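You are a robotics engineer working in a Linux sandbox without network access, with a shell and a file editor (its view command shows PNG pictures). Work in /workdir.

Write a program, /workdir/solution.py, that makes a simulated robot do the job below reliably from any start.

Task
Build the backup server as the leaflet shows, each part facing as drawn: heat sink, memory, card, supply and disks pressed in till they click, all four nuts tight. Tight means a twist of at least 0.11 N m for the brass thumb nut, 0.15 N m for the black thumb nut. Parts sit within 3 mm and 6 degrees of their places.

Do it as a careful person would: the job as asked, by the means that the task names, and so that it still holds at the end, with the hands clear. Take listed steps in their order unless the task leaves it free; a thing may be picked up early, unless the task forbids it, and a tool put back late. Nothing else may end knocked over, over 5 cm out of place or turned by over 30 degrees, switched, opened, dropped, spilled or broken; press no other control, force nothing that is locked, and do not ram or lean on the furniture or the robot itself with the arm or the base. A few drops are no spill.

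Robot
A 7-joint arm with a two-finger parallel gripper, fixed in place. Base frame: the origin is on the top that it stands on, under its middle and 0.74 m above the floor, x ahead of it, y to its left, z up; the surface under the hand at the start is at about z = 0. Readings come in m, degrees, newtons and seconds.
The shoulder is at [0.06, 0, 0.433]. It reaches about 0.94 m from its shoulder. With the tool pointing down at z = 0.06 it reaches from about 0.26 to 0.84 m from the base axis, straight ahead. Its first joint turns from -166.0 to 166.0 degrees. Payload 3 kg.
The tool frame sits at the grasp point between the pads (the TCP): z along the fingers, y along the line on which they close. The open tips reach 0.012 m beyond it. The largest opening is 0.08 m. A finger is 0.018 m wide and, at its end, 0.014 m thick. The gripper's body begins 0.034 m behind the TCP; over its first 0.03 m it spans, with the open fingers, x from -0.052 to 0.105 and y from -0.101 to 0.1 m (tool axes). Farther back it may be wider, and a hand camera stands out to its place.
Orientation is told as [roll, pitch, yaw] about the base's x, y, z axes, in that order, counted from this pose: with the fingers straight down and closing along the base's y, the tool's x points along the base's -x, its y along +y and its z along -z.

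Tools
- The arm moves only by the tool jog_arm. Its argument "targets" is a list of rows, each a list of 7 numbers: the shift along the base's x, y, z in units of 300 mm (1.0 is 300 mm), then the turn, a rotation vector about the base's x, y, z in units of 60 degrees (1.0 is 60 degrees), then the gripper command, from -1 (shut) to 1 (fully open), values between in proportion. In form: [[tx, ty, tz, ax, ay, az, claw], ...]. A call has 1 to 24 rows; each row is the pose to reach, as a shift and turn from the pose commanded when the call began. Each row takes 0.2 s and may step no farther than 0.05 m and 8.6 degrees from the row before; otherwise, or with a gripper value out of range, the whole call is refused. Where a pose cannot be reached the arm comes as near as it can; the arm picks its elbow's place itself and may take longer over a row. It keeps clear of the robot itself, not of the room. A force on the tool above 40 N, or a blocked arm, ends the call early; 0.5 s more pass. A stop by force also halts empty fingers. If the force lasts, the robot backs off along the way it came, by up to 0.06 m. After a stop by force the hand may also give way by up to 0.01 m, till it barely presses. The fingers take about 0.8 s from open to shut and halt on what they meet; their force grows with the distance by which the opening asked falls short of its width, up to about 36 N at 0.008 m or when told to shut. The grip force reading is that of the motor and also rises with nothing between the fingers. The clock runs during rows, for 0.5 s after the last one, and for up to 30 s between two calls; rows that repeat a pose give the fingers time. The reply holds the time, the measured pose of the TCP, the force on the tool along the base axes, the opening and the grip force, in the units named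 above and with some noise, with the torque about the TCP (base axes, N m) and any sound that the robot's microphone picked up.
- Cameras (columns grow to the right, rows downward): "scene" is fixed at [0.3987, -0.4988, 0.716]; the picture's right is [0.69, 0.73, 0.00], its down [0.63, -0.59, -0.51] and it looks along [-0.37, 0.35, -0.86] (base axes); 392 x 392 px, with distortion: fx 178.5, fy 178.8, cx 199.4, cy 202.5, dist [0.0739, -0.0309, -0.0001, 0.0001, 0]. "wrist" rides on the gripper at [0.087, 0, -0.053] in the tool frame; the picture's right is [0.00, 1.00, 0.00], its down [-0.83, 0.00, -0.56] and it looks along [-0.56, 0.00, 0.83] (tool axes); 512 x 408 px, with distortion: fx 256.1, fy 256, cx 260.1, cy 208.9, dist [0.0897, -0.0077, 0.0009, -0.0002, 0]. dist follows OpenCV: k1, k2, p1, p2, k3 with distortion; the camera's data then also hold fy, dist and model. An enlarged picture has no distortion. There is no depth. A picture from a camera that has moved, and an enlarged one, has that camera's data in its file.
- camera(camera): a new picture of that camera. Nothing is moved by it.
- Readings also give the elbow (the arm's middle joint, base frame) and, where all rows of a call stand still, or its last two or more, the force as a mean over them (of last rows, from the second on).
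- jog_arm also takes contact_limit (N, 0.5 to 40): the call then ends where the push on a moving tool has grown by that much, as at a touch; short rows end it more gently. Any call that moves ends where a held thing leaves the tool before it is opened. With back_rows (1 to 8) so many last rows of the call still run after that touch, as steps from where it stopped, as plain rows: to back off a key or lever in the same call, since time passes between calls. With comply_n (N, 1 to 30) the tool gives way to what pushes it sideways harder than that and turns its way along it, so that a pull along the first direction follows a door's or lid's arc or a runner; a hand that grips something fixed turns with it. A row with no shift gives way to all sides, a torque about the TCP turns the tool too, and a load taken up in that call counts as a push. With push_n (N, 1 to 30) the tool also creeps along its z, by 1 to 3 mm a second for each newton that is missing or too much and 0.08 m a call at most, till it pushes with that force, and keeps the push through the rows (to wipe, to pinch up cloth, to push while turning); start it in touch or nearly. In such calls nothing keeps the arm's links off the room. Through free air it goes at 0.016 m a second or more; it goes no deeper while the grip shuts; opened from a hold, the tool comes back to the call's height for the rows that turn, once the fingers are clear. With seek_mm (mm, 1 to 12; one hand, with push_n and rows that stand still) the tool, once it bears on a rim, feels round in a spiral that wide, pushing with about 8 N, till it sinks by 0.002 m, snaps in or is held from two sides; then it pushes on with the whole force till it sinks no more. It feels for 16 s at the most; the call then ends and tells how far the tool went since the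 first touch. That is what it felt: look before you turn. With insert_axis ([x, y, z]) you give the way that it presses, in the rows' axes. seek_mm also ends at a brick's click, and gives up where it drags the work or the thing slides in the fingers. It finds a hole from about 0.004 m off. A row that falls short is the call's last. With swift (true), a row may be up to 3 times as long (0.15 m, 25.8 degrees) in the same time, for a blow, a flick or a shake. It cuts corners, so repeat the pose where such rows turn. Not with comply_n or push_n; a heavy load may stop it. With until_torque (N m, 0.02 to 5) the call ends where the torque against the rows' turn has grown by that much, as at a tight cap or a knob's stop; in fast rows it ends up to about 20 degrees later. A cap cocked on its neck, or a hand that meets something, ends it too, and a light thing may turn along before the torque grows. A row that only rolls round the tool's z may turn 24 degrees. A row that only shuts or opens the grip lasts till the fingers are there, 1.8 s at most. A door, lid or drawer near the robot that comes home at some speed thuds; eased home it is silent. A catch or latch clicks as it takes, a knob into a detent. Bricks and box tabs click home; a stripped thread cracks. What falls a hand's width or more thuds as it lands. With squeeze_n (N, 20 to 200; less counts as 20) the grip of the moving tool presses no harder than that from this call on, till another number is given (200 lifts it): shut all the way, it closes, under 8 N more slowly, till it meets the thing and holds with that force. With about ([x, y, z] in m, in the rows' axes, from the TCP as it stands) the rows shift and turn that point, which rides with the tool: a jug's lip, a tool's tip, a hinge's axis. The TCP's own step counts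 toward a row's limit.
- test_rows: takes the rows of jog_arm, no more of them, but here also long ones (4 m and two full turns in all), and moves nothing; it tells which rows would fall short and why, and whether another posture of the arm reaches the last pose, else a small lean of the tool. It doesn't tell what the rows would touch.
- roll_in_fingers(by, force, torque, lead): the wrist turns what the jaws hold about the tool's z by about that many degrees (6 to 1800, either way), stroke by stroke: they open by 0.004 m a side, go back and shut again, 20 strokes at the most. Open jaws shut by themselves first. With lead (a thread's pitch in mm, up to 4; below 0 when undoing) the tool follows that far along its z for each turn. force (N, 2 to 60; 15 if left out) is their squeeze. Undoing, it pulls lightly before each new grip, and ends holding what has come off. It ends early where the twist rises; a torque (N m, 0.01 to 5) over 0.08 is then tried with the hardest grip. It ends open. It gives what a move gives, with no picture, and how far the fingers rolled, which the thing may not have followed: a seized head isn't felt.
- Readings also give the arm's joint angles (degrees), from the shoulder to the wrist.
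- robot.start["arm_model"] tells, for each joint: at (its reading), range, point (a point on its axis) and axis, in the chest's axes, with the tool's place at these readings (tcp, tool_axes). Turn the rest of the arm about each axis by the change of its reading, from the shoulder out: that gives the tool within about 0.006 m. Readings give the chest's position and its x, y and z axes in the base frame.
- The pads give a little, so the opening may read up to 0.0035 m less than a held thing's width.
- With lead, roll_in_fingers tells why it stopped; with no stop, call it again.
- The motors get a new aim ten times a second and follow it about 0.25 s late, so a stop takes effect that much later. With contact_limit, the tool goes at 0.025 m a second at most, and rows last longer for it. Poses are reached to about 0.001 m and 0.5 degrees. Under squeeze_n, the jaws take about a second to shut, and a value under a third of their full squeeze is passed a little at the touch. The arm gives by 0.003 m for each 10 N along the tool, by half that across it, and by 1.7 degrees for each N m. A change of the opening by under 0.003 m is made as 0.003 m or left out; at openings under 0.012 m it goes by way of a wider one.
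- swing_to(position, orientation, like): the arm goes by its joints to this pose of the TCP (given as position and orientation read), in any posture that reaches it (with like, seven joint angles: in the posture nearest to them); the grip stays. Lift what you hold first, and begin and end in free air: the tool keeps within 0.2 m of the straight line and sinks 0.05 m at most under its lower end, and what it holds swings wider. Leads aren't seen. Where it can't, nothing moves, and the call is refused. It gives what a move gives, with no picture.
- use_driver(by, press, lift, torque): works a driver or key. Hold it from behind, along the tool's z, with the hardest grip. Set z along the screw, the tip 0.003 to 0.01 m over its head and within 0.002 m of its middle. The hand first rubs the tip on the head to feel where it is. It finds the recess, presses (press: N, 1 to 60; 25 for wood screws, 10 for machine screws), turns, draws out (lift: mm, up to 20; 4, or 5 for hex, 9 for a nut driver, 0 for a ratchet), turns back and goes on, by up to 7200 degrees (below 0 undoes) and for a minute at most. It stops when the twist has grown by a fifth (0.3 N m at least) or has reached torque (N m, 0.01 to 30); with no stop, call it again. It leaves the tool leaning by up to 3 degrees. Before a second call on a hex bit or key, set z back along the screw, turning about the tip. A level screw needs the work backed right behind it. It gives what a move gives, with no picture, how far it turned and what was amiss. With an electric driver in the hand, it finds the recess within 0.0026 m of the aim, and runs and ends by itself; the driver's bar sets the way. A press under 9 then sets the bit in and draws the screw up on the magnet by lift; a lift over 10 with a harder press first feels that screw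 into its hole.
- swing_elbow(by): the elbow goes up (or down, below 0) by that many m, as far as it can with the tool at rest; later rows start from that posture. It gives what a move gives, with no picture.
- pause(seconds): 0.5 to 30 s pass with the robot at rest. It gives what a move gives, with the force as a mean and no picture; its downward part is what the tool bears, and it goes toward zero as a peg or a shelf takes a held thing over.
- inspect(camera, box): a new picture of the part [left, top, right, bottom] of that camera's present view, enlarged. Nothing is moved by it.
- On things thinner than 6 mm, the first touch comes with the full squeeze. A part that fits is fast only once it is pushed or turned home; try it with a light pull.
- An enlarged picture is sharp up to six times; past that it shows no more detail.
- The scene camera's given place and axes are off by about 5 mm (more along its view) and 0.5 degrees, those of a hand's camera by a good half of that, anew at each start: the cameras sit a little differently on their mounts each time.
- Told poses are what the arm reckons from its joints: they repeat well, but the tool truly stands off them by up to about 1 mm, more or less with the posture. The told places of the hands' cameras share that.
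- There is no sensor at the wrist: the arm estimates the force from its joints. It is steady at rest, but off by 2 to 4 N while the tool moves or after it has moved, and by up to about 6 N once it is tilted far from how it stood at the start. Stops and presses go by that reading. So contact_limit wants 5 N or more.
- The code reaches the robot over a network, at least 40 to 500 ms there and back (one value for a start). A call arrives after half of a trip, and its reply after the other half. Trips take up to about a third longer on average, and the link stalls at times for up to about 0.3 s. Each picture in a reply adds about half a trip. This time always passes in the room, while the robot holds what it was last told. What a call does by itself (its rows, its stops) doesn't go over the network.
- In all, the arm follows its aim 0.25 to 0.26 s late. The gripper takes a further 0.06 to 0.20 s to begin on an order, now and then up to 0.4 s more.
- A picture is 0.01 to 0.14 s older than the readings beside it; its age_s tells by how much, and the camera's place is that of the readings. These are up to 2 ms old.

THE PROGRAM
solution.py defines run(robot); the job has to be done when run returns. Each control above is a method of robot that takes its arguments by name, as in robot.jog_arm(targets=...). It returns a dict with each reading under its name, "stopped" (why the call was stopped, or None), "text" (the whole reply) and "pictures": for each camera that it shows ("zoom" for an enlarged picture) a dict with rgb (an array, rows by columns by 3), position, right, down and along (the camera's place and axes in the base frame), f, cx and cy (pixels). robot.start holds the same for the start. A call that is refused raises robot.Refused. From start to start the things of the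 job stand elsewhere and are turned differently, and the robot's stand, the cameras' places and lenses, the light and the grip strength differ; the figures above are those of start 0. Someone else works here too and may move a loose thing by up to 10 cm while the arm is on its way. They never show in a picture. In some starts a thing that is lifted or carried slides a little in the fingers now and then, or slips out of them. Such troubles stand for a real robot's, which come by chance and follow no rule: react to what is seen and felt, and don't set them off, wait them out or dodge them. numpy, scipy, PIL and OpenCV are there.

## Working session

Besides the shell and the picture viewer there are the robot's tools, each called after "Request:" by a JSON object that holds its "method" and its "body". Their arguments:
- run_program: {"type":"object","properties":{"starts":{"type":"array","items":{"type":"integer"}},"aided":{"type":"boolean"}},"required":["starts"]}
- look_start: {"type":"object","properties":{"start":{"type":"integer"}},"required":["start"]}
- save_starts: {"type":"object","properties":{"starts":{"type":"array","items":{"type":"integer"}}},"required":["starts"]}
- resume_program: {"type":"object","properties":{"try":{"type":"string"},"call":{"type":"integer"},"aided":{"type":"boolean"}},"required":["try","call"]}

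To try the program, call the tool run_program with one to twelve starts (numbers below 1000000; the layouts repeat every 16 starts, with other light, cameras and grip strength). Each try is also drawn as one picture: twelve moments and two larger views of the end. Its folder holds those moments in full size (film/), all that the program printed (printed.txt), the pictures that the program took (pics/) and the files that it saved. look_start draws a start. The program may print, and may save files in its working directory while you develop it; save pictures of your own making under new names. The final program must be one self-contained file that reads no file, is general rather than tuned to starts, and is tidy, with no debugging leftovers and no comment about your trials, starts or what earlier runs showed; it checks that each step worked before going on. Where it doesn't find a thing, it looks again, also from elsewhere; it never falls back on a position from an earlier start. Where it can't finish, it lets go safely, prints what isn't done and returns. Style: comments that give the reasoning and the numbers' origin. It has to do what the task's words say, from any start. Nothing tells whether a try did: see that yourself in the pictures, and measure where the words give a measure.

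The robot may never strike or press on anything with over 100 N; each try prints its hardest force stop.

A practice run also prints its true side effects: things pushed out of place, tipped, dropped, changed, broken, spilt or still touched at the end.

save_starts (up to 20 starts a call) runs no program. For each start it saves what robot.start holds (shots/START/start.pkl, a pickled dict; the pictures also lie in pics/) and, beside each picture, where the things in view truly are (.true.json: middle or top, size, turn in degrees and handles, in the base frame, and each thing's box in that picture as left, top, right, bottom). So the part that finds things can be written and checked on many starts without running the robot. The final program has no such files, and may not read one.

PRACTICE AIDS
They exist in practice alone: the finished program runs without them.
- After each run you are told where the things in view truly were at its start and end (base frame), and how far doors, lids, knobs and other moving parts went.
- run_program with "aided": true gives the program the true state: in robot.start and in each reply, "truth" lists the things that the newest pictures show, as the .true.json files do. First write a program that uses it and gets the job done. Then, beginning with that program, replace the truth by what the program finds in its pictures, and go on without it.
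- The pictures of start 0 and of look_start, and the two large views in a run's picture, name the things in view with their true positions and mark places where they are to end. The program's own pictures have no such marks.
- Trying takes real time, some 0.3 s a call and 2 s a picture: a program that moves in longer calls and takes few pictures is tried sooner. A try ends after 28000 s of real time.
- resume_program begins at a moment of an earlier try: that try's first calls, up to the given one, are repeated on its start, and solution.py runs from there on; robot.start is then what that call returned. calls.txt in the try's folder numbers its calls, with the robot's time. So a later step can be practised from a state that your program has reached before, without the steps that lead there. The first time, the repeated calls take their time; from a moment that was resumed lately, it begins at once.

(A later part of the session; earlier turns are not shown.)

```bash
cd /workdir && cat src/30_vision.py
```

```text
# ---------------------------------------------------------------------------------------------------------------------
# Seeing: shapes, pictures, and fitting the one to the other
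# ---------------------------------------------------------------------------------------------------------------------

def block(x, y, z, colour=None, is_round=False):
    """A solid in millimetres. Each of x, y, z is a (low, high) pair, or a size about zero."""
    spans = np.array([s if isinstance(s, tuple) else (-s / 2, s / 2) for s in (x, y, z)], float) * MM
    return spans.mean(1), abs(spans[:, 1] - spans[:, 0]) / 2, is_round, colour


def about(middle, size):
    return middle - size / 2, middle + size / 2


def rod(x, y, diameter, z, colour=None):
    return block(about(x, diameter), about(y, diameter), z, colour, True)


def loop(corners):
    """The closed chain of line segments through these points."""
    corners = np.asarray(corners, float)
    return np.stack([corners, np.roll(corners, -1, 0)], 1)


def ring(centre, diameter, axis=2, sides=40, phase=0):
    """A circle or regular polygon drawn on a face, in millimetres."""
    spoke = np.eye(3)[(axis + 1) % 3] * diameter / 2
    return loop((np.array(centre) + rot(axis, phase + np.arange(sides) * 360 / sides) @ spoke) * MM)


def frame(x, y, z):
    """A rectangle drawn on a level face, in millimetres."""
    centre, half = block(x, y, (z, z))[:2]
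    return loop(centre + half * [[1, 1, 0], [-1, 1, 0], [-1, -1, 0], [1, -1, 0]])


class Shape:
    """Blocks and upright rods, with lines drawn on them."""

    CORNERS = np.array(list(itertools.product((-1, 1), repeat=3)))
    EDGES = np.array([(a, b) for a, b in itertools.combinations(CORNERS, 2) if abs(a - b).sum() == 2])

    def __init__(self, solids, lines=()):
        self.centres, self.halves, self.is_round = (np.array([s[i] for s in solids]) for i in range(3))
        self.colours = [s[3] for s in solids]
        lines = list(lines)
        for centre, half, is_round, colour in solids:
            if colour and is_round:
                lines += [ring((centre + end * half * Z) / MM, 2 * half[0] / MM) for end in (-1, 1)]
            elif colour:  # a solid without a colour only hides what is behind it
                lines.append(centre + half * self.EDGES)
        self.lines = np.concatenate(lines + [np.zeros((0, 2, 3))])
        self.low, self.high = (self.centres - self.halves).min(0), (self.centres + self.halves).max(0)
        self.middle, self.radius = (self.low + self.high) / 2, norm(self.high - self.low) / 2
        self.corners = self.middle + (self.high - self.low) / 2 * self.CORNERS

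    def outline(self, eye):
        """All line segments, with the flanks of the rods as seen from this point."""
        seen = self.is_round & np.array([bool(c) for c in self.colours])
        centres, halves = self.centres[seen], self.halves[seen]
        away = (eye - centres) * [1, 1, 0]
        spread = np.degrees(np.arccos(np.minimum(halves[:, 0] / np.maximum(norm(away), 1e-6), 1)))
        flanks = [centres + np.einsum("nij,nj->ni", rot(2, side * spread), unit(away)) * halves[:, :1]
                  for side in (1, -1)]
        return np.concatenate([self.lines] + [np.stack([f - halves * Z, f + halves * Z], 1) for f in flanks])

    def hides(self, eye, points, grown=-0.00015):
        """Which points lie behind a solid, seen from the eye (both in this shape's frame)."""
        halves = np.maximum(self.halves + grown, 0)
        start, way = eye - self.centres, (points - eye)[:, None] + 1e-12
        first, second = (-halves - start) / way, (halves - start) / way
        enter, leave = np.minimum(first, second), np.maximum(first, second)
        a, b = (way[..., :2] ** 2).sum(2), (way[..., :2] * start[:, :2]).sum(2)
        chord = np.sqrt(np.maximum(b * b - a * ((start[:, :2] ** 2).sum(1) - halves[:, 0] ** 2), 0))
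        enter = np.maximum(enter.max(2), np.where(self.is_round, (-b - chord) / a, 0))
        leave = np.minimum(leave.min(2), np.where(self.is_round, (-b + chord) / a, 1))
        return (enter < np.minimum(leave, 1)).any(1)


def spaced(lines, spacing):
    """Evenly spaced places along line segments: the segment's index and the share of its length."""
    lengths = norm(lines[:, 1] - lines[:, 0]) + 1e-9
    ends = np.cumsum(lengths)
    places = np.arange(spacing / 2, ends[-1], spacing)
    index = np.searchsorted(ends, places)
    return index, 1 - (ends[index] - places) / lengths[index]


def along(lines, index, share):
    way = lines[index, 1] - lines[index, 0]
    return lines[index, 0] + share[:, None] * way, unit(way)


# Hue (degrees), saturation and brightness of each material, as seen against the table's own grey in varied light.
ANY_HUE, DIRECTIONS = (-180, 180), 8
COLOURS = {"brass": ((34, 50), (0.4, 1), (0.3, 9)), "yellow": ((44, 54), (0.4, 1), (0.5, 9)),
           "orange": ((14, 27), (0.55, 1), (0.4, 9)), "copper": ((12, 30), (0.5, 1), (0.15, 9)),
           "red": ((-14, 5), (0.35, 1), (0.2, 9)), "green": ((130, 180), (0.25, 1), (0.1, 1)),
           "blue": ((219, 232), (0.5, 1), (0.35, 9)), "black": (ANY_HUE, (0, 0.3), (0, 0.5)),
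           "dark": (ANY_HUE, (0, 0.2), (0, 0.45)), "grey": (ANY_HUE, (0, 0.17), (0.15, 1.2)),
           "steel": (ANY_HUE, (0, 0.2), (0.2, 9)), "pale": (ANY_HUE, (0, 0.18), (0.65, 9)),
           "mat": ((203, 219), (0.25, 0.65), (0.3, 1.3)), "ground": (ANY_HUE, (0, 0.15), (0.5, 9))}
LAYERS = {colour: DIRECTIONS + i for i, colour in enumerate(COLOURS)}


def within(values, limits, softness):
    return np.clip(1 + np.minimum(values - limits[0], limits[1] - values) / softness, 0, 1)


def table_grey(views):
    """The table fills most of the brighter, colourless part of the pictures."""
    pixels = np.concatenate([view.rgb[::6, ::6].reshape(-1, 3) for view in views]).astype(float)
    light = pixels.mean(1)
    tint = pixels.std(1) / (light + 5)
    bright = light >= np.median(light)
    return np.median(pixels[bright & (tint <= np.percentile(tint[bright], 70))], 0)


class View:
    """A picture without distortion. `screens` lists (shape, pose) pairs that may stand in front of things."""

    def __init__(self, picture, mount, screens=(), white=None):
        axes = Rotation.from_matrix(np.array([picture[name] for name in ("right", "down", "along")]).T).as_matrix()
        self.told = Pose(picture["position"], axes)
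        self.camera = self.told @ mount
        self.f, self.centre = picture["f"], np.array([picture["cx"], picture["cy"]]) - 0.2
        self.rgb = picture["rgb"]
        self.size = np.array(self.rgb.shape[1::-1])
        self.screens, self.white, self.maps = list(screens), white, {}
        # The power lifts the edges between the many dark faces. The tensor sums squared slopes over the colours.
        tone = cv2.GaussianBlur(((self.rgb.astype(np.float32) + 8) / 263) ** 0.6, (0, 0), 0.7)
        du, dv = (cv2.Scharr(tone, -1, *order) / 32 for order in ((1, 0), (0, 1)))
        self.tensor = np.stack([(du * du).sum(2), (du * dv).sum(2), (dv * dv).sum(2)], 2)
        grain = np.sqrt(np.percentile(self.tensor[..., 0] + self.tensor[..., 2], 30))
        self.faint = 0.004 + 2 * grain  # an edge of this slope counts half

    def project(self, points):
        local = (points - self.camera.t) @ self.camera.R
        return local[..., :2] / np.maximum(local[..., 2:], 0.01) * self.f + self.centre

    def shows(self, pixels, margin=3):
        return ((pixels >= margin) & (pixels <= self.size - 1 - margin)).all(-1)

    def slope(self, tensor, normals):
        """The picture's slope across an edge with this normal, less what runs the other way."""
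        u, v = normals[..., 0], normals[..., 1]
        across = tensor[..., 0] * u * u + 2 * tensor[..., 1] * u * v + tensor[..., 2] * v * v
        return np.sqrt(np.maximum(across - 4 * (tensor[..., 0] + tensor[..., 2] - across), 0))

    def strength(self, slope):
        return slope ** 2 / (slope ** 2 + self.faint ** 2)

    def clues(self, cell):
        """Maps of how much each edge direction and each plain colour shows within about a cell (pixels) of a place."""
        if not self.maps:
            angles = np.arange(DIRECTIONS) * np.pi / DIRECTIONS
            edges = [self.strength(self.slope(self.tensor, np.array([-np.sin(a), np.cos(a)], np.float32)) / 2)
                     for a in angles]
            plain = 1 - 0.5 * self.strength(np.sqrt(self.tensor[..., 0] + self.tensor[..., 2]) / 3)
            balanced = cv2.GaussianBlur(((self.rgb + 4.0) / (self.white + 4)).astype(np.float32), (0, 0), 0.7)
            hue, saturation, brightness = cv2.split(cv2.cvtColor(balanced, cv2.COLOR_RGB2HSV))
            colours = [plain * within(wrap(hue - sum(h) / 2) + sum(h) / 2, h, 6) * within(saturation, s, 0.12)
                       * within(brightness, b, 0.15) for h, s, b in COLOURS.values()]
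            colours[-1] = np.maximum(*colours[-2:])  # a mat is ground too
            self.maps[1] = (np.stack(edges + colours, 2) * 255).astype(np.uint8)
        cell = int(round(1.4 ** round(math.log(max(cell, 1), 1.4))))  # few sizes, so that the maps can be kept
        if cell not in self.maps:
            pooled = cv2.dilate(self.maps[1], np.ones((cell // 2 * 2 + 1,) * 2, np.uint8))
            self.maps[cell] = np.ascontiguousarray(pooled[::cell // 3 + 1, ::cell // 3 + 1])
        return self.maps[cell], cell // 3 + 1

    def in_sight(self, shape, pose, points):
        """Which points of a placed shape this picture shows."""
        seen = self.shows(self.project(pose @ points))
        seen[seen] = ~shape.hides(pose.inv @ self.camera.t, points[seen])
        for screen, place in self.screens:
            if screen is not shape or norm(place.t - pose.t) > 0.006:
                seen[seen] = ~screen.hides(place.inv @ self.camera.t, (place.inv @ pose) @ points[seen])
        return seen

    def cover(self, shape, pose):
        """The share of a shape's edges that is neither out of the picture nor behind something else."""
        points = along(shape.lines, *spaced(shape.lines, norm(shape.lines[:, 1] - shape.lines[:, 0]).sum() / 300))[0]
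        return self.in_sight(shape, pose, points).sum() / max((~shape.hides(pose.inv @ self.camera.t, points)).sum(), 1)

    def edge_samples(self, shape, pose, count):
        """About so many places on the shape's edges that are in sight, as `spaced` gives them, and the lines."""
        lines = shape.outline(pose.inv @ self.camera.t)
        pixel = norm(pose @ shape.middle - self.camera.t) / self.f
        index, share = spaced(lines, max(3 * pixel, norm(lines[:, 1] - lines[:, 0]).sum() / (8 * count)))
        points, tangents = along(lines, index, share)
        # An edge that points at the camera is too short in the picture to tell anything.
        seen = abs((unit(points - pose.inv @ self.camera.t) * tangents).sum(1)) < 0.96
        seen[seen] = self.in_sight(shape, pose, points[seen])
        chosen = np.flatnonzero(seen)
        chosen = chosen[np.linspace(0, len(chosen) - 1, min(count, len(chosen))).astype(int)]
        return lines, index[chosen], share[chosen]

    def normals(self, points, tangents):
        way = unit(self.project(points + tangents * 1e-4) - self.project(points))
        return np.stack([-way[..., 1], way[..., 0]], -1)

    def nearest_edges(self, pixels, normals, reach):
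        """For each half pixel within reach along each normal: the offset and strength of the nearest edge."""
        offsets = np.arange(-2 * reach, 2 * reach + 1) / 2
        probes = (pixels[:, None] + normals[:, None] * offsets[:, None]).astype(np.float32)
        slope = self.slope(cv2.remap(self.tensor, probes, None, cv2.INTER_CUBIC), normals[:, None])
        before, after = np.roll(slope, 1, 1), np.roll(slope, -1, 1)
        peak = (slope > before) & (slope >= after) & (slope > 0.4 * self.faint)
        peak[:, [0, -1]] = False
        exact = offsets + 0.25 * (after - before) / np.maximum(2 * slope - before - after, 1e-9)
        column = np.arange(len(offsets))
        left = np.maximum.accumulate(np.where(peak, column, -999), 1)
        right = np.minimum.accumulate(np.where(peak, column, 999)[:, ::-1], 1)[:, ::-1]
        nearest = np.clip(np.where(column - left <= right - column, left, right), 0, column[-1])
        return (np.take_along_axis(np.where(peak, exact, 999), nearest, 1),
                np.take_along_axis(self.strength(slope) * peak, nearest, 1))


def nudged(pose, pivot, change):
    """A pose shifted (m) and turned (degrees) about a point, all in its own frame."""
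    turn = turn_by(change[3:])
    return pose @ Pose(change[:3] + pivot - turn @ pivot, turn)


def fit(shape, guess, views, spread, pivot=None, count=400):
    """The pose near a guess at which a shape's edges lie on the pictures' edges, and the share of them that do.

    `spread` tells how far the guess may be off (one sigma): mm along and degrees about the shape's own axes.
    """
    spread = np.array(spread, float) * [MM, MM, MM, 1, 1, 1]
    pivot = shape.middle if pivot is None else pivot
    random = np.random.default_rng(0)
    change, share = np.zeros(6), 0.0  # in units of the spread
    for scatter, tries, widths in ((1, 600, (4, 3, 2, 1.5, 1)), (0.2, 60, (2, 1.5, 1, 0.8)), (0, 1, (1, 0.8, 0.8))):
        pose = nudged(guess, pivot, change * spread)
        steps = [nudged(guess, pivot, (change + 0.01 * e) * spread) for e in np.eye(6)]
        samples = []
        for view in views:
            points, tangents = along(*view.edge_samples(shape, pose, count // len(views)))
            if len(points):
                pixels, normals = view.project(pose @ points), view.normals(pose @ points, tangents @ pose.R.T)
                rates = np.stack([((view.project(p @ points) - pixels) * normals).sum(1) / 0.01 for p in steps], 1)
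                samples.append((view, pixels, normals, rates))
        if sum(len(s[1]) for s in samples) < 12:
            return guess, 0.0
        rates = np.concatenate([s[3] for s in samples])
        reach = int(np.clip(3 * scatter * np.percentile(norm(rates), 80), 0, 70)) + 4
        offset, strength = map(np.concatenate, zip(*(v.nearest_edges(p, n, reach) for v, p, n, _ in samples)))
        row = np.arange(len(rates))
        products = (rates[:, :, None] * rates[:, None]).reshape(-1, 36)

        def match(moves, width):
            expected = moves @ rates.T
            column = np.clip(np.rint(2 * (expected + reach)).astype(int), 0, 4 * reach)
            found = offset[row, column]
            return found, strength[row, column] * np.exp(-0.5 * ((found - expected) / width) ** 2)

        # Thin walls give many parallel edges to lock on wrongly, so many starts compete and the worse half drops out.
        moves = random.normal(0, 1, (tries, 6)) * scatter * np.linspace(0, 1.5, tries)[:, None] ** 0.5
        trust = 150 / max(len(rates), 60)  # neighbouring samples err together: all count as some 40 at half a pixel
        for width in widths:
            for _ in range(2):
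                found, weight = match(moves, width)
                weight = weight * trust / width ** 2
                moves = np.linalg.solve((weight @ products).reshape(-1, 6, 6) + np.eye(6),
                                        ((weight * found) @ rates - change)[..., None])[..., 0]
            shares = match(moves, min(width, 1.5))[1].mean(1)
            order = np.argsort(0.004 * norm(change + moves) ** 2 - shares)[:len(moves) // 2 + 1]
            moves, share = moves[order], shares[order[0]]
        change = change + moves[0]
    return nudged(guess, pivot, change * spread), share


def calibrate(shape, guess, views):
    """How the camera truly sits on its mount, and the pose of a shape that stands flat, from views with many yaws."""
    sightings = []
    for view in views:
        own, share = fit(shape, guess, [view], (4, 4, 3, 0.4, 0.4, 0.7), count=600)
        points, tangents = along(*view.edge_samples(shape, own, 150))
        if share > 0.4 and len(points) > 100:
            sightings.append((view, points, view.project(own @ points), view.normals(own @ points, tangents @ own.R.T)))
    if len(sightings) < 3:
        raise Trouble("saw the chassis too seldom to set up the camera")
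    # The mount is off by some 3 mm and 0.3 degrees; the shape's height and slant are those of the table.
    spread = np.array([3 * MM] * 3 + [0.4] * 3 + [10 * MM, 10 * MM, 0.02 * MM, 0.01, 0.01, 3])

    def unpack(x):
        x = x * spread
        return Pose(x[:3], turn_by(x[3:6])), nudged(Pose(guess.t * [1, 1, 0], rot(2, guess.yaw)), 0 * Z, x[6:])

    def misses(x):
        mount, pose = unpack(x)
        result = [x]
        for view, points, pixels, normals in sightings:
            view.camera = view.told @ mount
            result.append(((view.project(pose @ points) - pixels) * normals).sum(1))
        return np.concatenate(result)

    return unpack(least_squares(misses, np.zeros(12), loss="soft_l1").x)


class Sketch:
    """A shape in one way of resting, boiled down to sample points for a quick search over a wide area.

    There are three groups of samples: edges, faces in the shape's most telling colour, and its other faces together
    with the bare ground around it.
    """

    SECTORS, SLANTS = 12, np.array([0, 20, 38, 55])  # the directions for which it is known what is in sight

    def __init__(self, shape, key_colour, turn):
        self.shape, self.key_layer = shape, LAYERS[key_colour]
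        middle = turn @ shape.middle
        self.rest = Pose([-middle[0], -middle[1], -(shape.corners @ turn.T)[:, 2].min()], turn)
        self.middle, half = self.rest @ shape.middle, abs(self.rest @ shape.corners).max(0)
        self.radius = norm(half[:2])
        random = np.random.default_rng(0)
        eyes = [self.rest.inv @ (self.middle + rot(2, 360 * i / self.SECTORS) @ rot(1, slant) @ Z * 0.4)
                for slant in self.SLANTS for i in range(self.SECTORS)]

        def group(points, extras, weights=1):
            """The points most often in sight, in random order, with their tangents or layers and their sight table."""
            sight = np.array([~shape.hides(eye, points) for eye in eyes])
            often = sight.mean(0)
            chosen = np.argsort(-np.log(random.random(len(points))) / (weights * often ** 2 + 1e-9))[:120]
            chosen = chosen[often[chosen] > 0.05]
            return self.rest @ points[chosen], extras[chosen], sight[:, chosen]

        def on_faces(colour):
            solids = random.choice([i for i, c in enumerate(shape.colours) if c == colour], 250)
            halves = shape.halves[solids]
            areas = np.cumsum(halves.prod(1)[:, None] / halves * (1 + 8 * abs(turn[2])), 1)  # tops are lit best
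            axis = (random.random((250, 1)) * areas[:, 2:] > areas).sum(1)
            spot = random.uniform(-0.65, 0.65, (250, 3))
            spot[np.arange(250), axis] = random.choice(SIDES, 250)
            flank = shape.is_round[solids] & (axis < 2)
            spot[flank, :2] = unit(spot[flank, :2])
            return shape.centres[solids] + spot * halves

        lines = shape.outline(eyes[0])
        points, tangents = along(lines, *spaced(lines, norm(lines[:, 1] - lines[:, 0]).sum() / 500))
        others = sorted(set(shape.colours) - {None, key_colour})
        border = frame(2 * half[0] / MM + 16, 2 * half[1] / MM + 16, 0)
        ground = self.rest.inv @ along(border, random.integers(0, 4, 250), random.random(250))[0]
        layers = np.repeat([LAYERS[colour] for colour in others + ["ground"]], 250)
        self.groups = [group(points, tangents @ turn.T), group(on_faces(key_colour), np.full(250, self.key_layer)),
                       group(np.concatenate([on_faces(colour) for colour in others] + [ground]), layers)]

    def pose(self, place):
        return Pose(place[:3], rot(2, place[3])) @ self.rest

    def promising(self, spots, views):
        """The spots on the table near which some picture shows both an edge and the key colour."""
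        wanted = np.zeros(len(spots), bool)
        for view in views:
            middles = np.c_[spots, np.full(len(spots), self.middle[2] * 1.5)]
            pixels = view.project(middles)
            inside = np.flatnonzero(view.shows(pixels, 0))
            maps, stride = view.clues(2 * self.radius * view.f / view.camera.t[2])
            near = maps[tuple((pixels[inside, ::-1] // stride).astype(int).T)]
            wanted[inside] |= (near[:, self.key_layer] > 110) & (near[:, :DIRECTIONS].max(1) > 128)
        return spots[wanted]

    def rate(self, places, views, tolerance, count):
        """How well the pictures agree at each place (rows of x, y, z, yaw), from 0 to 1."""
        totals, counts = np.zeros((2, 3, len(places)))
        cos, sin = np.cos(np.radians(places[:, 3])), np.sin(np.radians(places[:, 3]))
        terms = np.c_[places[:, :3], cos, sin, np.ones(len(places))].astype(np.float32)
        middles = places[:, :3] + self.middle
        for view in views:
            margin = -0.6 * self.shape.radius * view.f / norm(view.camera.t - middles)[:, None]
            inside = np.flatnonzero(view.shows(view.project(middles), margin))
            if not len(inside):
                continue
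            maps, stride = view.clues(tolerance * view.f / np.median(norm(view.camera.t - middles[inside])))

            def in_camera(vectors, are_points, rows):
                """A turn about z and a shift are linear in `terms`, so one product places all samples."""
                basis = [np.tile(axis * are_points, (len(vectors), 1)) for axis in (X, Y, Z)]
                basis += [vectors * [1, 1, 0], np.cross(Z, vectors), vectors * Z - are_points * view.camera.t]
                return terms[rows] @ (np.array(basis) @ view.camera.R).transpose(2, 0, 1).astype(np.float32)

            for rows in np.array_split(inside, len(inside) * count // 40000 + 1):
                towards = unit(view.camera.t - middles[rows])
                bearing = np.degrees(np.arctan2(towards[:, 1], towards[:, 0])) - places[rows, 3]
                slant = np.searchsorted((self.SLANTS[1:] + self.SLANTS[:-1]) / 2, np.degrees(np.arccos(towards[:, 2])))
                direction = slant * self.SECTORS + np.rint(bearing / 360 * self.SECTORS).astype(int) % self.SECTORS
                for i, (points, extras, sight) in enumerate(self.groups):
                    used = slice(count if i == 0 else count // 2)
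                    x, y, z = in_camera(points[used], 1, rows)
                    x, y, layer = x / np.maximum(z, 0.01), y / np.maximum(z, 0.01), extras[used]
                    if i == 0:
                        dx, dy, dz = in_camera(extras[used], 0, rows)
                        angle = np.arctan2(dy - y * dz, dx - x * dz)
                        layer = (angle * (DIRECTIONS / np.pi) + (DIRECTIONS + 0.5)).astype(np.int32) % DIRECTIONS
                    u, v = ((w * (view.f / stride) + float(c / stride + 1.5)).astype(np.int32) - 1
                            for w, c in zip((x, y), view.centre))
                    seen = (sight[direction, used] & (u >= 0) & (u < maps.shape[1]) & (v >= 0) & (v < maps.shape[0]))
                    values = maps.take((v * maps.shape[1] + u) * maps.shape[2] + layer, mode="clip")
                    totals[i, rows] += (values * seen).sum(1) / 255
                    counts[i, rows] += seen.sum(1)
        # What is hardly in any picture must not score by luck.
        return np.cbrt((totals / (counts + 0.05 * count)).prod(0))

    def search(self, views, spots, heights, period, most):
        """The best distinct places. `spots` gives the (x, y) to try for a grid step; the grid is refined by halves."""
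        step = np.clip(self.radius / 8, 0.005, 0.012)
        yaws = np.linspace(0, period, max(round(np.radians(period) * self.radius / step), 1), endpoint=False)
        steps = np.array([step, step, 0, period / len(yaws)])
        ground = self.promising(spots(step), views)
        if not len(ground):
            return []
        levels = np.unique(np.round(np.array(heights) / 0.02) * 0.02 + 0.004)
        places = np.concatenate([np.c_[ground, np.tile([z, yaw], (len(ground), 1))] for z in levels for yaw in yaws])
        for count, keep in ((12, len(places) // 8 + 3000), (40, 1500)):
            places = places[np.argsort(-self.rate(places, views, 1.6 * step, count))[:keep]]
        places = np.concatenate([places[abs(places[:, 2] - z) < 0.0125] * [1, 1, 0, 1] + [0, 0, z, 0] for z in heights])
        while steps[0] > 0.0016:
            steps = steps / 2
            children = np.unique(np.array(list(itertools.product((-0.5, 0.5), repeat=4))) * steps, axis=0)
            places = (places[:, None] + children).reshape(-1, 4)
            places = places[np.argsort(-self.rate(places, views, 1.5 * steps[0], 50 if steps[0] > 0.0016 else 120))]
            # Only a few of each neighbourhood go on, so that one good find does not crowd out the others.
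            cells = np.floor(places / [0.012, 0.012, 1, 30]).astype(int) @ [1, 1000, 0, 1000000]
            order = np.argsort(cells, kind="stable")
            rank = np.arange(len(order)) - np.searchsorted(cells[order], cells[order])
            places = places[np.sort(order[rank < 8])[:500]]
        best = []
        while len(places) and len(best) < most:
            best.append(places[0])
            turned = abs(wrap(places[:, 3] - places[0, 3], period or 1)) > 25
            places = places[(norm(places[:, :2] - places[0, :2]) > max(0.006, self.radius / 3)) | turned]
        return best
```

```bash
cd /workdir && cat src/40_parts.py src/45_scene.py
```

```text
# ---------------------------------------------------------------------------------------------------------------------
# The kit. Sizes are measured from close pictures, to about 0.1 mm. Each part's origin is the middle of its underside,
# and its axes are those of the chassis when it faces as the leaflet draws it: x towards the disks, y to the supply.
# ---------------------------------------------------------------------------------------------------------------------

FLOOR, STANDOFF, BOARD_TOP, SHOULDER_OF_POST = 8, 15, 3, 108.7
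BOARD_PLACE = (-82, -35)
HOLES = ((-53, -50), (53, 44))  # in the board; the studs stand under them
STUD_TOP, POST_TOP = 30, 131
SOCKET, CHIPSET, CARD_SLOT, MEMORY_SLOTS = (32, -30), (-17, -9), (-52, -4), ((-16, 28), (-16, 51))
SUPPLY_PLACE, FAN_PLACES, POSTS = (-85, 73), ((12, -50), (12, 50)), ((76, -90), (76, 90))
BAYS = [(100, 26 * (i - 2.5)) for i in range(6)]
DISK_ORDER = ("blue", "orange", "blue", "blue", "orange", "blue")


def pockets(places, length, width, z, colour):
    """Solids and lines of pockets. Their rims are flat for 1.65 mm and then slope inwards, to lead a part in."""
    return ([block(about(x, length), about(y, width), z, colour) for x, y in places],
            [frame(about(x, length - 3.3), about(y, width - 3.3), z[1]) for x, y in places])


def assembled(*groups):
    return Shape(*([item for group in groups for item in group[i]] for i in range(2)))


def chassis_shape():
    x, y = (-155, 155), (-110.6, 108)
    walls = [block(span, y, (0, 22), "steel") for span in ((-155, -152.3), (152.3, 155))]
    walls += [block(x, span, (0, 22), "steel") for span in ((-110.6, -107.9), (105.3, 108))]
    solids, lines = walls + [block(x, y, (0, FLOOR))], [frame((-152.3, 152.3), (-107.9, 105.3), FLOOR)]
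    for hole in itertools.product(*zip(*HOLES)):
        place = np.add(BOARD_PLACE, hole)
        solids.append(rod(*place, 11.2, (FLOOR, STANDOFF), "brass"))
        if hole in HOLES:
            solids.append(rod(*place, 4.9, (STANDOFF, STUD_TOP - 1.6), "steel"))
    for place in POSTS:
        solids += [rod(*place, 10.4, (FLOOR, SHOULDER_OF_POST)),
                   rod(*place, 6, (SHOULDER_OF_POST, POST_TOP - 1.7), "steel")]
        top = ring((*place, SHOULDER_OF_POST), 12.1, sides=6, phase=30)
        lines += [top, np.stack([top[:, 0], top[:, 0] * [1, 1, 0] + FLOOR * MM * Z], 1)]
    return assembled((solids, lines), pockets([SUPPLY_PLACE], 117.3, 51.3, (FLOOR, 22), "steel"),
                     pockets(FAN_PLACES, 22.2, 57.2, (FLOOR, 32), "black"),
                     pockets(BAYS, 79, 21.1, (FLOOR, 63), "dark"))


def board_shape():
    x, y = SOCKET
    solids = [block(130, 125, (0, BOARD_TOP), "green"),
              block(about(CHIPSET[0], 22), about(CHIPSET[1], 22), (BOARD_TOP, 23), "black"),
              block(about(x, 13.6), about(y, 13.6), (BOARD_TOP, 3.2), "dark"),
              block(about(x, 35.4), about(y, 35.4), (BOARD_TOP, 3.1), "brass")]
    for a in SIDES:
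        solids += [block(about(x + a * 19.8, 1.8), about(y, 41.4), (BOARD_TOP, 6), "pale"),
                   block(about(x, 41.4), about(y + a * 19.8, 1.8), (BOARD_TOP, 6), "pale")]
        for b in SIDES:  # the corner brackets that take the heat sink
            solids += [block(about(x + a * 25.8, 1.6), about(y + b * 21.1, 11), (BOARD_TOP, 15), "black"),
                       block(about(x + a * 21.1, 11), about(y + b * 25.8, 1.6), (BOARD_TOP, 15), "black")]
    return assembled((solids, [ring((*hole, BOARD_TOP), 6.8) for hole in HOLES]),
                     pockets([CARD_SLOT], 10.55, 51.25, (BOARD_TOP, 10), "pale"),
                     pockets(MEMORY_SLOTS, 75.2, 10.55, (BOARD_TOP, 10), "blue"))


def disk_shape(colour):
    label = [loop(np.array([[-29.5, y, 13.3], [29.5, y, 13.3], [29.5, y, 86.7], [-29.5, y, 86.7]]) * MM)
             for y in (-5.9, 5.9)]
    return Shape([block(69.7, 11.8, (0, 94.8), "steel"), block(69.7, 11.8, (94.8, 100), colour),
                  block((3.2, 32.6), 9.6, (100, 119.6), colour), block(71, 13, (0, 20))], label)


def nut_shape(head, neck, neck_height, bore, colour):
    top = neck_height + 10
    return Shape([rod(0, 0, head, (neck_height, top), colour), rod(0, 0, neck, (0, neck_height), colour)],
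                 [ring((0, 0, z), bore) for z in (0, top)])


RESTS = {"upright": np.eye(3), "on +x": rot(1, 90), "on -x": rot(1, -90), "on +y": rot(0, -90), "on -y": rot(0, 90),
         "upside down": rot(1, 180)}


class Kind:
    """A sort of part: its looks, its bulk, the turn after which it is the same again, and how many the kit has."""

    def __init__(self, name, colour, shape, hull, period, count=1):
        self.name, self.colour, self.shape, self.hull = name, colour, shape, Boxes.of(hull)
        self.period, self.count = period, count
        self.rests = ["upright"] + ["on +x"] * (period == 0)


def span(place, length, width, low, high):
    return *about(place[0], length), *about(place[1], width), low, high


MIDDLE = (0, 0)
CHASSIS = Kind("chassis", "dark", chassis_shape(),
               [(-155, 155, -111, 108, 0, FLOOR), (-155, -152, -111, 108, 0, 22), (152, 155, -111, 108, 0, 22),
                (-155, 155, -111, -108, 0, 22), (-155, 155, 105, 108, 0, 22), (60.5, 139.5, -76, 76, 0, 63),
                span(SUPPLY_PLACE, 117, 51, 0, 22)] + [span(p, 22, 57, 0, 32) for p in FAN_PLACES]
               + [span(p, 11, 11, 0, SHOULDER_OF_POST) for p in POSTS] + [span(p, 6, 6, 0, POST_TOP) for p in POSTS]
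               + [span(np.add(BOARD_PLACE, h), 5, 5, 0, STUD_TOP) for h in HOLES], 360)
BOARD = Kind("mainboard", "green", board_shape(),
             [span(MIDDLE, 130, 125, 0, BOARD_TOP), span(CHIPSET, 22, 22, 0, 23), span(CARD_SLOT, 10.5, 51, 0, 10),
              span(SOCKET, 41, 41, 0, 6)] + [span(p, 75, 10.5, 0, 10) for p in MEMORY_SLOTS]
             + [span(np.add(SOCKET, (a * 21, b * 21)), 11, 11, 0, 15) for a in SIDES for b in SIDES], 360)
BRASS_NUT = Kind("brass thumb nut", "brass", nut_shape(19, 12.8, 12.1, 5.5, "brass"), [span(MIDDLE, 17, 17, 0, 22)], 0, 2)
PROCESSOR = Kind("processor", "pale", Shape([block(33.8, 33.8, (0, 1.5), "green"), block(32.3, 32.3, (1.5, 6), "pale")]),
                 [span(MIDDLE, 34, 34, 0, 6)], 90)
HEAT_SINK = Kind("heat sink", "copper", Shape([block(45.8, 45.7, (0, 5.5), "copper")]
                                    + [block(46, about(4.04 * (i - 5.5), 1.75), (5.5, 32), "copper") for i in range(12)]),
                 [span(MIDDLE, 46, 46, 0, 32)], 180)
MEMORY = Kind("memory module", "green", Shape([block(68, 1.6, (0, 30), "green"), block(69, 4, (0, 7))]
                                     + [block(about(16 * (i - 1.5), 12), 3.7, (11, 27.1), "black") for i in range(4)]),
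              [span(MIDDLE, 68, 3.7, 0, 30)], 180, 2)
CARD = Kind("card", "red", Shape([block(1.65, 44, (0, 46.1), "red"), block(13.8, (-21.8, -3.1), (28.3, 43.9), "steel"),
                           block(3.7, (0, 16.1), (14.2, 31.1), "black"), block(4, 45, (0, 7))]),
            [span(MIDDLE, 3.7, 44, 0, 46), (-7, 7, -22, -3, 28, 44)], 360)
SUPPLY = Kind("power supply", "yellow", Shape([block(109.2, 43.3, (0, 39.8), "black"),
                                     block((-49.7, 5.7), 32.2, (39.8, 39.9), "yellow")]),
              [span(MIDDLE, 110, 44, 0, 40)], 360)
FAN = Kind("fan", "grey", Shape([block(15.1, 50, (0, 50.1), "grey"), block(16, 51, (0, 9))], [ring((x, 0, 25.1), 45.8, 0) for x in (-7.5, 7.5)]),
           [span(MIDDLE, 15, 50, 0, 50)], 180, 2)
DISKS = {colour: Kind(colour + " disk", colour, disk_shape(colour), [span(MIDDLE, 70, 12, 0, 100), (3, 33, -5, 5, 100, 120)],
                      360, DISK_ORDER.count(colour)) for colour in ("orange", "blue")}
BAR = Kind("clamp bar", "yellow", Shape([block(16, 202.2, (0, 9.6), "yellow")], [ring((0, y, 9.6), 7.7) for y in (-90, 90)]),
           [span(MIDDLE, 16, 202, 0, 10)], 180)
BLACK_NUT = Kind("black thumb nut", "black", nut_shape(24, 13.6, 8.1, 6.5, "black"), [span(MIDDLE, 22, 22, 0, 18)], 0, 2)
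# The leaflet is an A3 sheet that leans back at 60 degrees, 8 mm up from where its plane meets the table.
LEAFLET_SLOPE = Pose(R=rot(0, 60)) @ at(0, 8, 0)
LEAFLET_FRAMES = [frame(420, (0, 297), 0), frame(402, (8, 94), 0), frame(402, (95, 182), 0), frame((-122, -41), (8, 182), 0)]
LEAFLET = Kind("leaflet", "pale", Shape([block(420, (4, 5), (0, 1))], [LEAFLET_SLOPE @ f for f in LEAFLET_FRAMES]), [], 360)
LEAFLET.hull = Boxes.join([Boxes.of([(-212, 212, 0, 299, -150, 0)]).placed(LEAFLET_SLOPE), Boxes.of([(-212, 212, 3, 160, 0, 8)])])
LEAFLET_SHEET = Shape([block(420, (0, 297), (-2, 0))])
LEAFLET_GROUND = Boxes.of([(-212, 212, 0, 400, 0, 8)])  # covered by it, or out of reach behind it
# Large things come first, so that small ones are not mistaken for details of them.
KINDS = [BOARD, SUPPLY, BAR, *DISKS.values(), HEAT_SINK, CARD, MEMORY, FAN, PROCESSOR, BRASS_NUT, BLACK_NUT]


# ---------------------------------------------------------------------------------------------------------------------
# The scene: what lies where
# ---------------------------------------------------------------------------------------------------------------------

MAT, STAND = 8 * MM, 16 * MM  # heights of the mats, and of the processor's stand on one
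TABLE = Boxes.of([(-1000, 1000, -1000, 1000, -100, 0)])
# Before anything is known: the tallest part is 131 mm, and the leaflet stands somewhere beyond half a metre.
ANY_PART = Boxes.of([(-1000, 1000, -1000, 1000, -100, 140)])
UNKNOWN_ROOM = Boxes.join([ANY_PART] + [Boxes.of([(500, 1000, -200, 200, 0, 270)]).placed(at(0, 0, 0, a)) for a in (-70, -35, 0, 35)])
# Places to look down from, in the chassis' frame (mm): over the mats at its two ends, then farther afield.
LOOKOUTS = [(320, -90), (290, 100), (-300, 70), (-330, -130), (-430, 40), (-200, -60), (0, -20), (200, 20), (400, 130),
            (500, -180), (200, -260), (-200, -260), (-500, -180)]
SURVEY_HEIGHT = 0.36


class Thing:
    def __init__(self, kind, pose):
        self.kind, self.pose = kind, pose
        self.fitted = False  # True once it is built in
        self.level = None  # the height of what it was set down on

    @property
    def hull(self):
        return self.kind.hull.placed(self.pose)

    @property
    def middle(self):
        return self.pose @ self.kind.shape.middle

    @property
    def lowest(self):
        hull = self.hull
        return (hull.centres[:, 2] - (abs(hull.axes[:, 2]) * hull.halves).sum(1)).min()

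    def gap_to(self, boxes):
        return self.kind.hull.gaps(self.pose.t[None], self.pose.R[None], boxes)[0]


def grid(centre, radius, step):
    line = np.arange(-radius, radius + step, step)
    spots = np.stack(np.meshgrid(line, line), -1).reshape(-1, 2)
    return spots[norm(spots) <= radius] + centre[:2]


class Scene:
    """Takes pictures with the wrist camera and keeps track of the things that they show."""

    def __init__(self, arm):
        self.arm = arm
        self.lens = arm.robot.start["pictures"]["wrist"]
        self.camera = arm.pose.inv @ View(self.lens, Pose()).told  # in the tool frame
        self.mount, self.white = Pose(), None
        self.chassis = self.leaflet = self.last_seen = None
        self.things, self.sketches = [], {}

    def obstacles(self, *without):
        if self.leaflet is None:
            return UNKNOWN_ROOM
        return Boxes.join([TABLE, self.leaflet.hull] + [t.hull for t in self.things if t not in without])

    def screens(self):
        pads = fingers(self.arm.width)
        hand = Shape([(c, h + 0.001, False, None) for c, h in zip(pads.centres, pads.halves)])
        sheet = [(LEAFLET_SHEET, self.leaflet.pose @ LEAFLET_SLOPE)] if self.leaflet else []
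        return [(hand, self.arm.pose)] + sheet + [(thing.kind.shape, thing.pose) for thing in self.things]

    def shoot(self, box):
        picture = self.arm.robot.inspect(camera="wrist", box=[int(round(b)) for b in box])["pictures"]["zoom"]
        return View(picture, self.mount, self.screens(), self.white)

    def wide(self):
        return self.shoot([0, 0, *self.lens["rgb"].shape[1::-1]])

    def quarters(self):
        half = np.array(self.lens["rgb"].shape[1::-1]) // 2
        return [self.shoot([*(corner * half), *((corner + 1) * half)]) for corner in np.array([[0, 0], [1, 0], [0, 1], [1, 1]])]

    def close_up(self, points, margin):
        """A picture enlarged as far as it still takes in these points with a margin (m); sharp up to six times."""
        local = (self.arm.pose @ self.camera @ self.mount).inv @ points
        depth = np.maximum(local[:, 2:], 0.02)
        flat = local[:, :2] / depth
        pixels = flat * (1 + self.lens["dist"][0] * np.minimum(norm(flat), 1.3) ** 2)[:, None] * self.lens["f"]
        size = np.array(self.lens["rgb"].shape[1::-1])
        low, high = (np.clip(pick(pixels + side * margin / depth * self.lens["f"], 0) + (self.lens["cx"], self.lens["cy"]), 0, size)
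                     for pick, side in ((np.min, -1), (np.max, 1)))
        extent = size * max(((high - low) / size).max(), 1 / 6)
        corner = np.clip((low + high - extent) / 2, 0, size - extent)
        return self.shoot([*corner, *(corner + extent)])

    def go_look(self, target, distance, slant=0):
        """Brings the camera's axis onto a point, by the easiest yaw. Returns whether it got there."""
        clearance = Clearance(Boxes.join([self.obstacles(), ANY_PART]), self.arm.opening)
        ahead = math.degrees(math.atan2(target[1], target[0]))
        tilt = math.degrees(math.acos(self.camera.R[2, 2]))
        for turn in (0, 35, -35, 70, -70, 110, -110, 180):
            R = tool_turn(ahead + turn, tilt - slant)
            pose = Pose(target - R @ (self.camera @ (distance * Z)), R)
            if clearance.is_open(pose) and (posture_choices([pose], self.arm.q)[1] > 4).any():
                try:
                    self.arm.travel([pose], clearance)
                    return True
                except Trouble:
                    pass
        return False

    def sketch(self, kind, rest):
        if (kind, rest) not in self.sketches:
            self.sketches[kind, rest] = Sketch(kind.shape, kind.colour, RESTS[rest])
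        return self.sketches[kind, rest]

    def tint(self, kind, pose, views):
        """The share of a part's most telling colour that the pictures show where it should be."""
        sketch = self.sketch(kind, "upright")
        points = sketch.rest.inv @ sketch.groups[1][0]
        values = []
        for view in views:
            maps, stride = view.clues(2)
            pixels = view.project(pose @ points[view.in_sight(kind.shape, pose, points)])
            values += list(maps[(*(np.rint(pixels[:, ::-1]).astype(int) // stride).T, sketch.key_layer)])
        return np.sum(values, dtype=float) / 255 / (len(values) + 3)

    def measure(self, kind, guess, views, spread, pivot=None):
        """A part's pose near a guess, and how sure that is, from 0 to 1."""
        views = [v for v in views if v.shows(v.project(guess @ kind.shape.middle), -0.5 * kind.shape.radius * v.f / 0.3)] or views
        pose, share = fit(kind.shape, guess, views, spread, pivot)
        return pose, share * min(1, 0.3 + 1.2 * self.tint(kind, pose, views))

    def candidates(self, kind, views, spots, rests):
        """Where the pictures may show a part of this kind: (sureness, pose), best first."""
        found = []
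        heights = [0, MAT] + [STAND] * (kind is PROCESSOR)
        for rest in rests:
            sketch = self.sketch(kind, rest)
            places = sketch.search(views, spots, heights, kind.period if rest == "upright" else 360, 2 * kind.count + 2)
            for place, rating in zip(places, sketch.rate(np.array(places).reshape(-1, 4), views, 0.002, 120)):
                if rating > 0.45:
                    tip = 1.5 if rest == "upright" else 6
                    pose, sureness = self.measure(kind, sketch.pose(place), views, (1.5, 1.5, 2.5, tip, tip, 3))
                    found.append((math.sqrt(sureness * rating), pose))
        return sorted(found, key=lambda entry: -entry[0])

    def set_up(self):
        """Finds the chassis, learns from it how the camera is mounted, and finds the leaflet behind it."""
        self.arm.set_opening(0)
        views = []
        for bearing in (0, -35, 35, -70, 70):
            if self.go_look(rot(2, bearing) @ [0.35, 0, 0], 0.42):
                views.append(self.wide())
                self.white = table_grey(views)
                for view in views:
                    view.white = self.white
                sketch = self.sketch(CHASSIS, "upright")
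                places = sketch.search(views, lambda step: grid(np.array([0.3, 0]), 0.3, step), [0], 360, 3)
                found = [fit(CHASSIS.shape, sketch.pose(p), views[-1:], (4, 4, 3, 0.4, 0.4, 1)) for p in places]
                pose, share = max(found, key=lambda entry: entry[1], default=(None, 0))
                LOG("chassis", [round(f[1], 2) for f in found])
                if share > 0.45:
                    break
        else:
            raise Trouble("the chassis is not to be seen")
        # Rolling the hand on the spot shows the camera's place about the tool's axis.
        bearing = math.degrees(math.atan2(pose.t[1], pose.t[0]))
        for yaw in (-85, -10, 65, 140):
            try:
                self.arm.travel([Pose(rot(2, bearing) @ [0.375, 0, 0.26], tool_turn(bearing + yaw))], Clearance(UNKNOWN_ROOM, 0))
                views.append(self.wide())
            except Trouble:
                continue
        self.mount, pose = calibrate(CHASSIS.shape, pose, views)
        self.chassis = Thing(CHASSIS, pose)
        self.chassis.fitted = True
        self.things.append(self.chassis)
        for view in views:
            view.camera = view.told @ self.mount
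            view.screens.append((CHASSIS.shape, pose))
        found = [fit(LEAFLET.shape, pose @ at(x, y, 0), views, (20, 5, 0.3, 0.1, 0.1, 3))
                 for x in (-40, 0, 40) for y in range(135, 250, 12)]
        place, share = max(found, key=lambda entry: entry[1])
        LOG("mount", self.mount.t / MM, turn_between(np.eye(3), self.mount.R), "chassis", pose.t / MM, pose.yaw,
            "leaflet", (pose.inv @ place).t / MM, (pose.inv @ place).yaw, sorted(round(f[1], 2) for f in found)[::-4])
        # A leaflet that was not made out is taken to stand as near as it can.
        self.leaflet = Thing(LEAFLET, place if share > 0.4 else pose @ at(0, 135, 0))

    def missing(self):
        return [kind for kind in KINDS if sum(thing.kind is kind for thing in self.things) < kind.count]

    def free_spots(self, centre, radius):
        """A function that gives, for a grid step, the spots around a point that nothing known stands on."""
        def spots(step):
            places = grid(centre, radius, step)
            taken = Boxes.join([t.hull for t in self.things] + [LEAFLET_GROUND.placed(self.leaflet.pose)])
            offsets = np.pad(places[:, None] - taken.centres[:, :2], ((0, 0), (0, 0), (0, 1)))
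            return places[(abs(np.einsum("kji,nkj->nki", taken.axes, offsets)) > taken.halves + 0.004).any(2).all(1)]
        return spots

    def scan(self, centre, radius):
        """Looks for the missing parts from where the camera is, and checks each in an enlarged picture."""
        views, refuted = self.quarters(), []
        for kind in self.missing():
            known = -1
            while kind in self.missing() and known < len(self.things):  # one find may bring out another behind it
                known = len(self.things)
                for promise, guess in self.candidates(kind, views, self.free_spots(centre, radius), kind.rests):
                    thing = Thing(kind, guess)
                    if (promise < 0.45 or kind not in self.missing() or thing.gap_to(self.obstacles()) < -0.004
                            or any(norm(other.middle - thing.middle) < 0.004 and other.kind is kind for other in refuted)):
                        continue
                    view = self.close_up(guess @ kind.shape.corners, 0.01)
                    thing.pose, sureness = self.measure(kind, guess, [view], (2, 2, 4, 1.5, 1.5, 3))
                    sureness *= view.cover(kind.shape, thing.pose) ** 0.5
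                    LOG("  %s %s %.2f %.2f" % (view.name, kind.name, promise, sureness), (thing.middle / MM).round(), round(thing.pose.yaw), round(thing.pose.tilt))
                    if sureness > 0.55:
                        self.things.append(thing)
                        for view in views:
                            view.screens.append((kind.shape, thing.pose))
                    else:
                        refuted.append(Thing(kind, guess))

    def refresh(self, thing):
        """Measures a loose part anew from close by; returns whether it is still about there."""
        kind = thing.kind
        view = self.close_up(thing.pose @ kind.shape.corners, 0.012)
        view.screens = [(shape, pose) for shape, pose in view.screens if pose is not thing.pose]
        guesses = [thing.pose] + [thing.pose @ at(0, 0, 0, 180)] * (kind.period == 360)
        found = [self.measure(kind, guess, [view], (2.5, 2.5, 3, 2, 2, 3)) for guess in guesses]
        pose, sureness = max(found, key=lambda entry: entry[1])
        LOG("  refresh", view.name, [round(float(f[1]), 2) for f in found], pose.t / MM, pose.yaw, pose.tilt)
        if sureness < 0.45:
            return False
        thing.pose = pose
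        # One picture tells distance and slant poorly. If the part may well lie flat at a known level, it does.
        up = np.argmax(abs(pose.R[2]))
        upward = pose.R[:, up] * np.sign(pose.R[2, up])
        flat = Thing(kind, Pose(pose.t, turn_by(np.degrees(np.cross(upward, Z))) @ pose.R))
        flat.pose = flat.pose.shifted(thing.middle - flat.middle)
        levels = (0, MAT) + (STAND,) * (kind is PROCESSOR) if thing.level is None else (thing.level,)
        drop = min((level - flat.lowest for level in levels), key=abs)
        if upward[2] > math.cos(math.radians(6)) and abs(drop) < 0.006:
            sight = flat.middle - view.camera.t
            firm = np.eye(3)[up] > 0
            spread = np.r_[np.where(firm, 0.3, 1), np.where(firm, 1.5, 0.05)]
            pose, flat_sureness = self.measure(kind, flat.pose.shifted(sight * drop / sight[2]), [view], spread)
            LOG("  flat", flat_sureness, pose.t / MM, pose.yaw, pose.tilt)
            if flat_sureness > sureness - 0.1:
                thing.pose = pose
        return True

    def lose(self, thing):
        self.things.remove(thing)
        self.last_seen = thing.middle

    def find_again(self):
        """Looks for what is missing round where it was last seen, and then all over the table."""
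        self.arm.set_opening(0)
        point = self.last_seen
        for aside in ((0, 0, 0), (0.06, 0.07, 0), (0.06, -0.07, 0)):
            if self.missing() and self.go_look(point * [1, 1, 0] + aside, SURVEY_HEIGHT):
                self.scan(point, 0.18)
        self.survey()

    def survey(self):
        """Looks over the table, from more and more places, till no part is missing."""
        self.arm.set_opening(0)
        for x, y in LOOKOUTS:
            target = self.chassis.pose @ (np.array([x, y, 0]) * MM)
            if self.missing() and self.go_look(target, SURVEY_HEIGHT):
                self.scan(target, 0.25)
```

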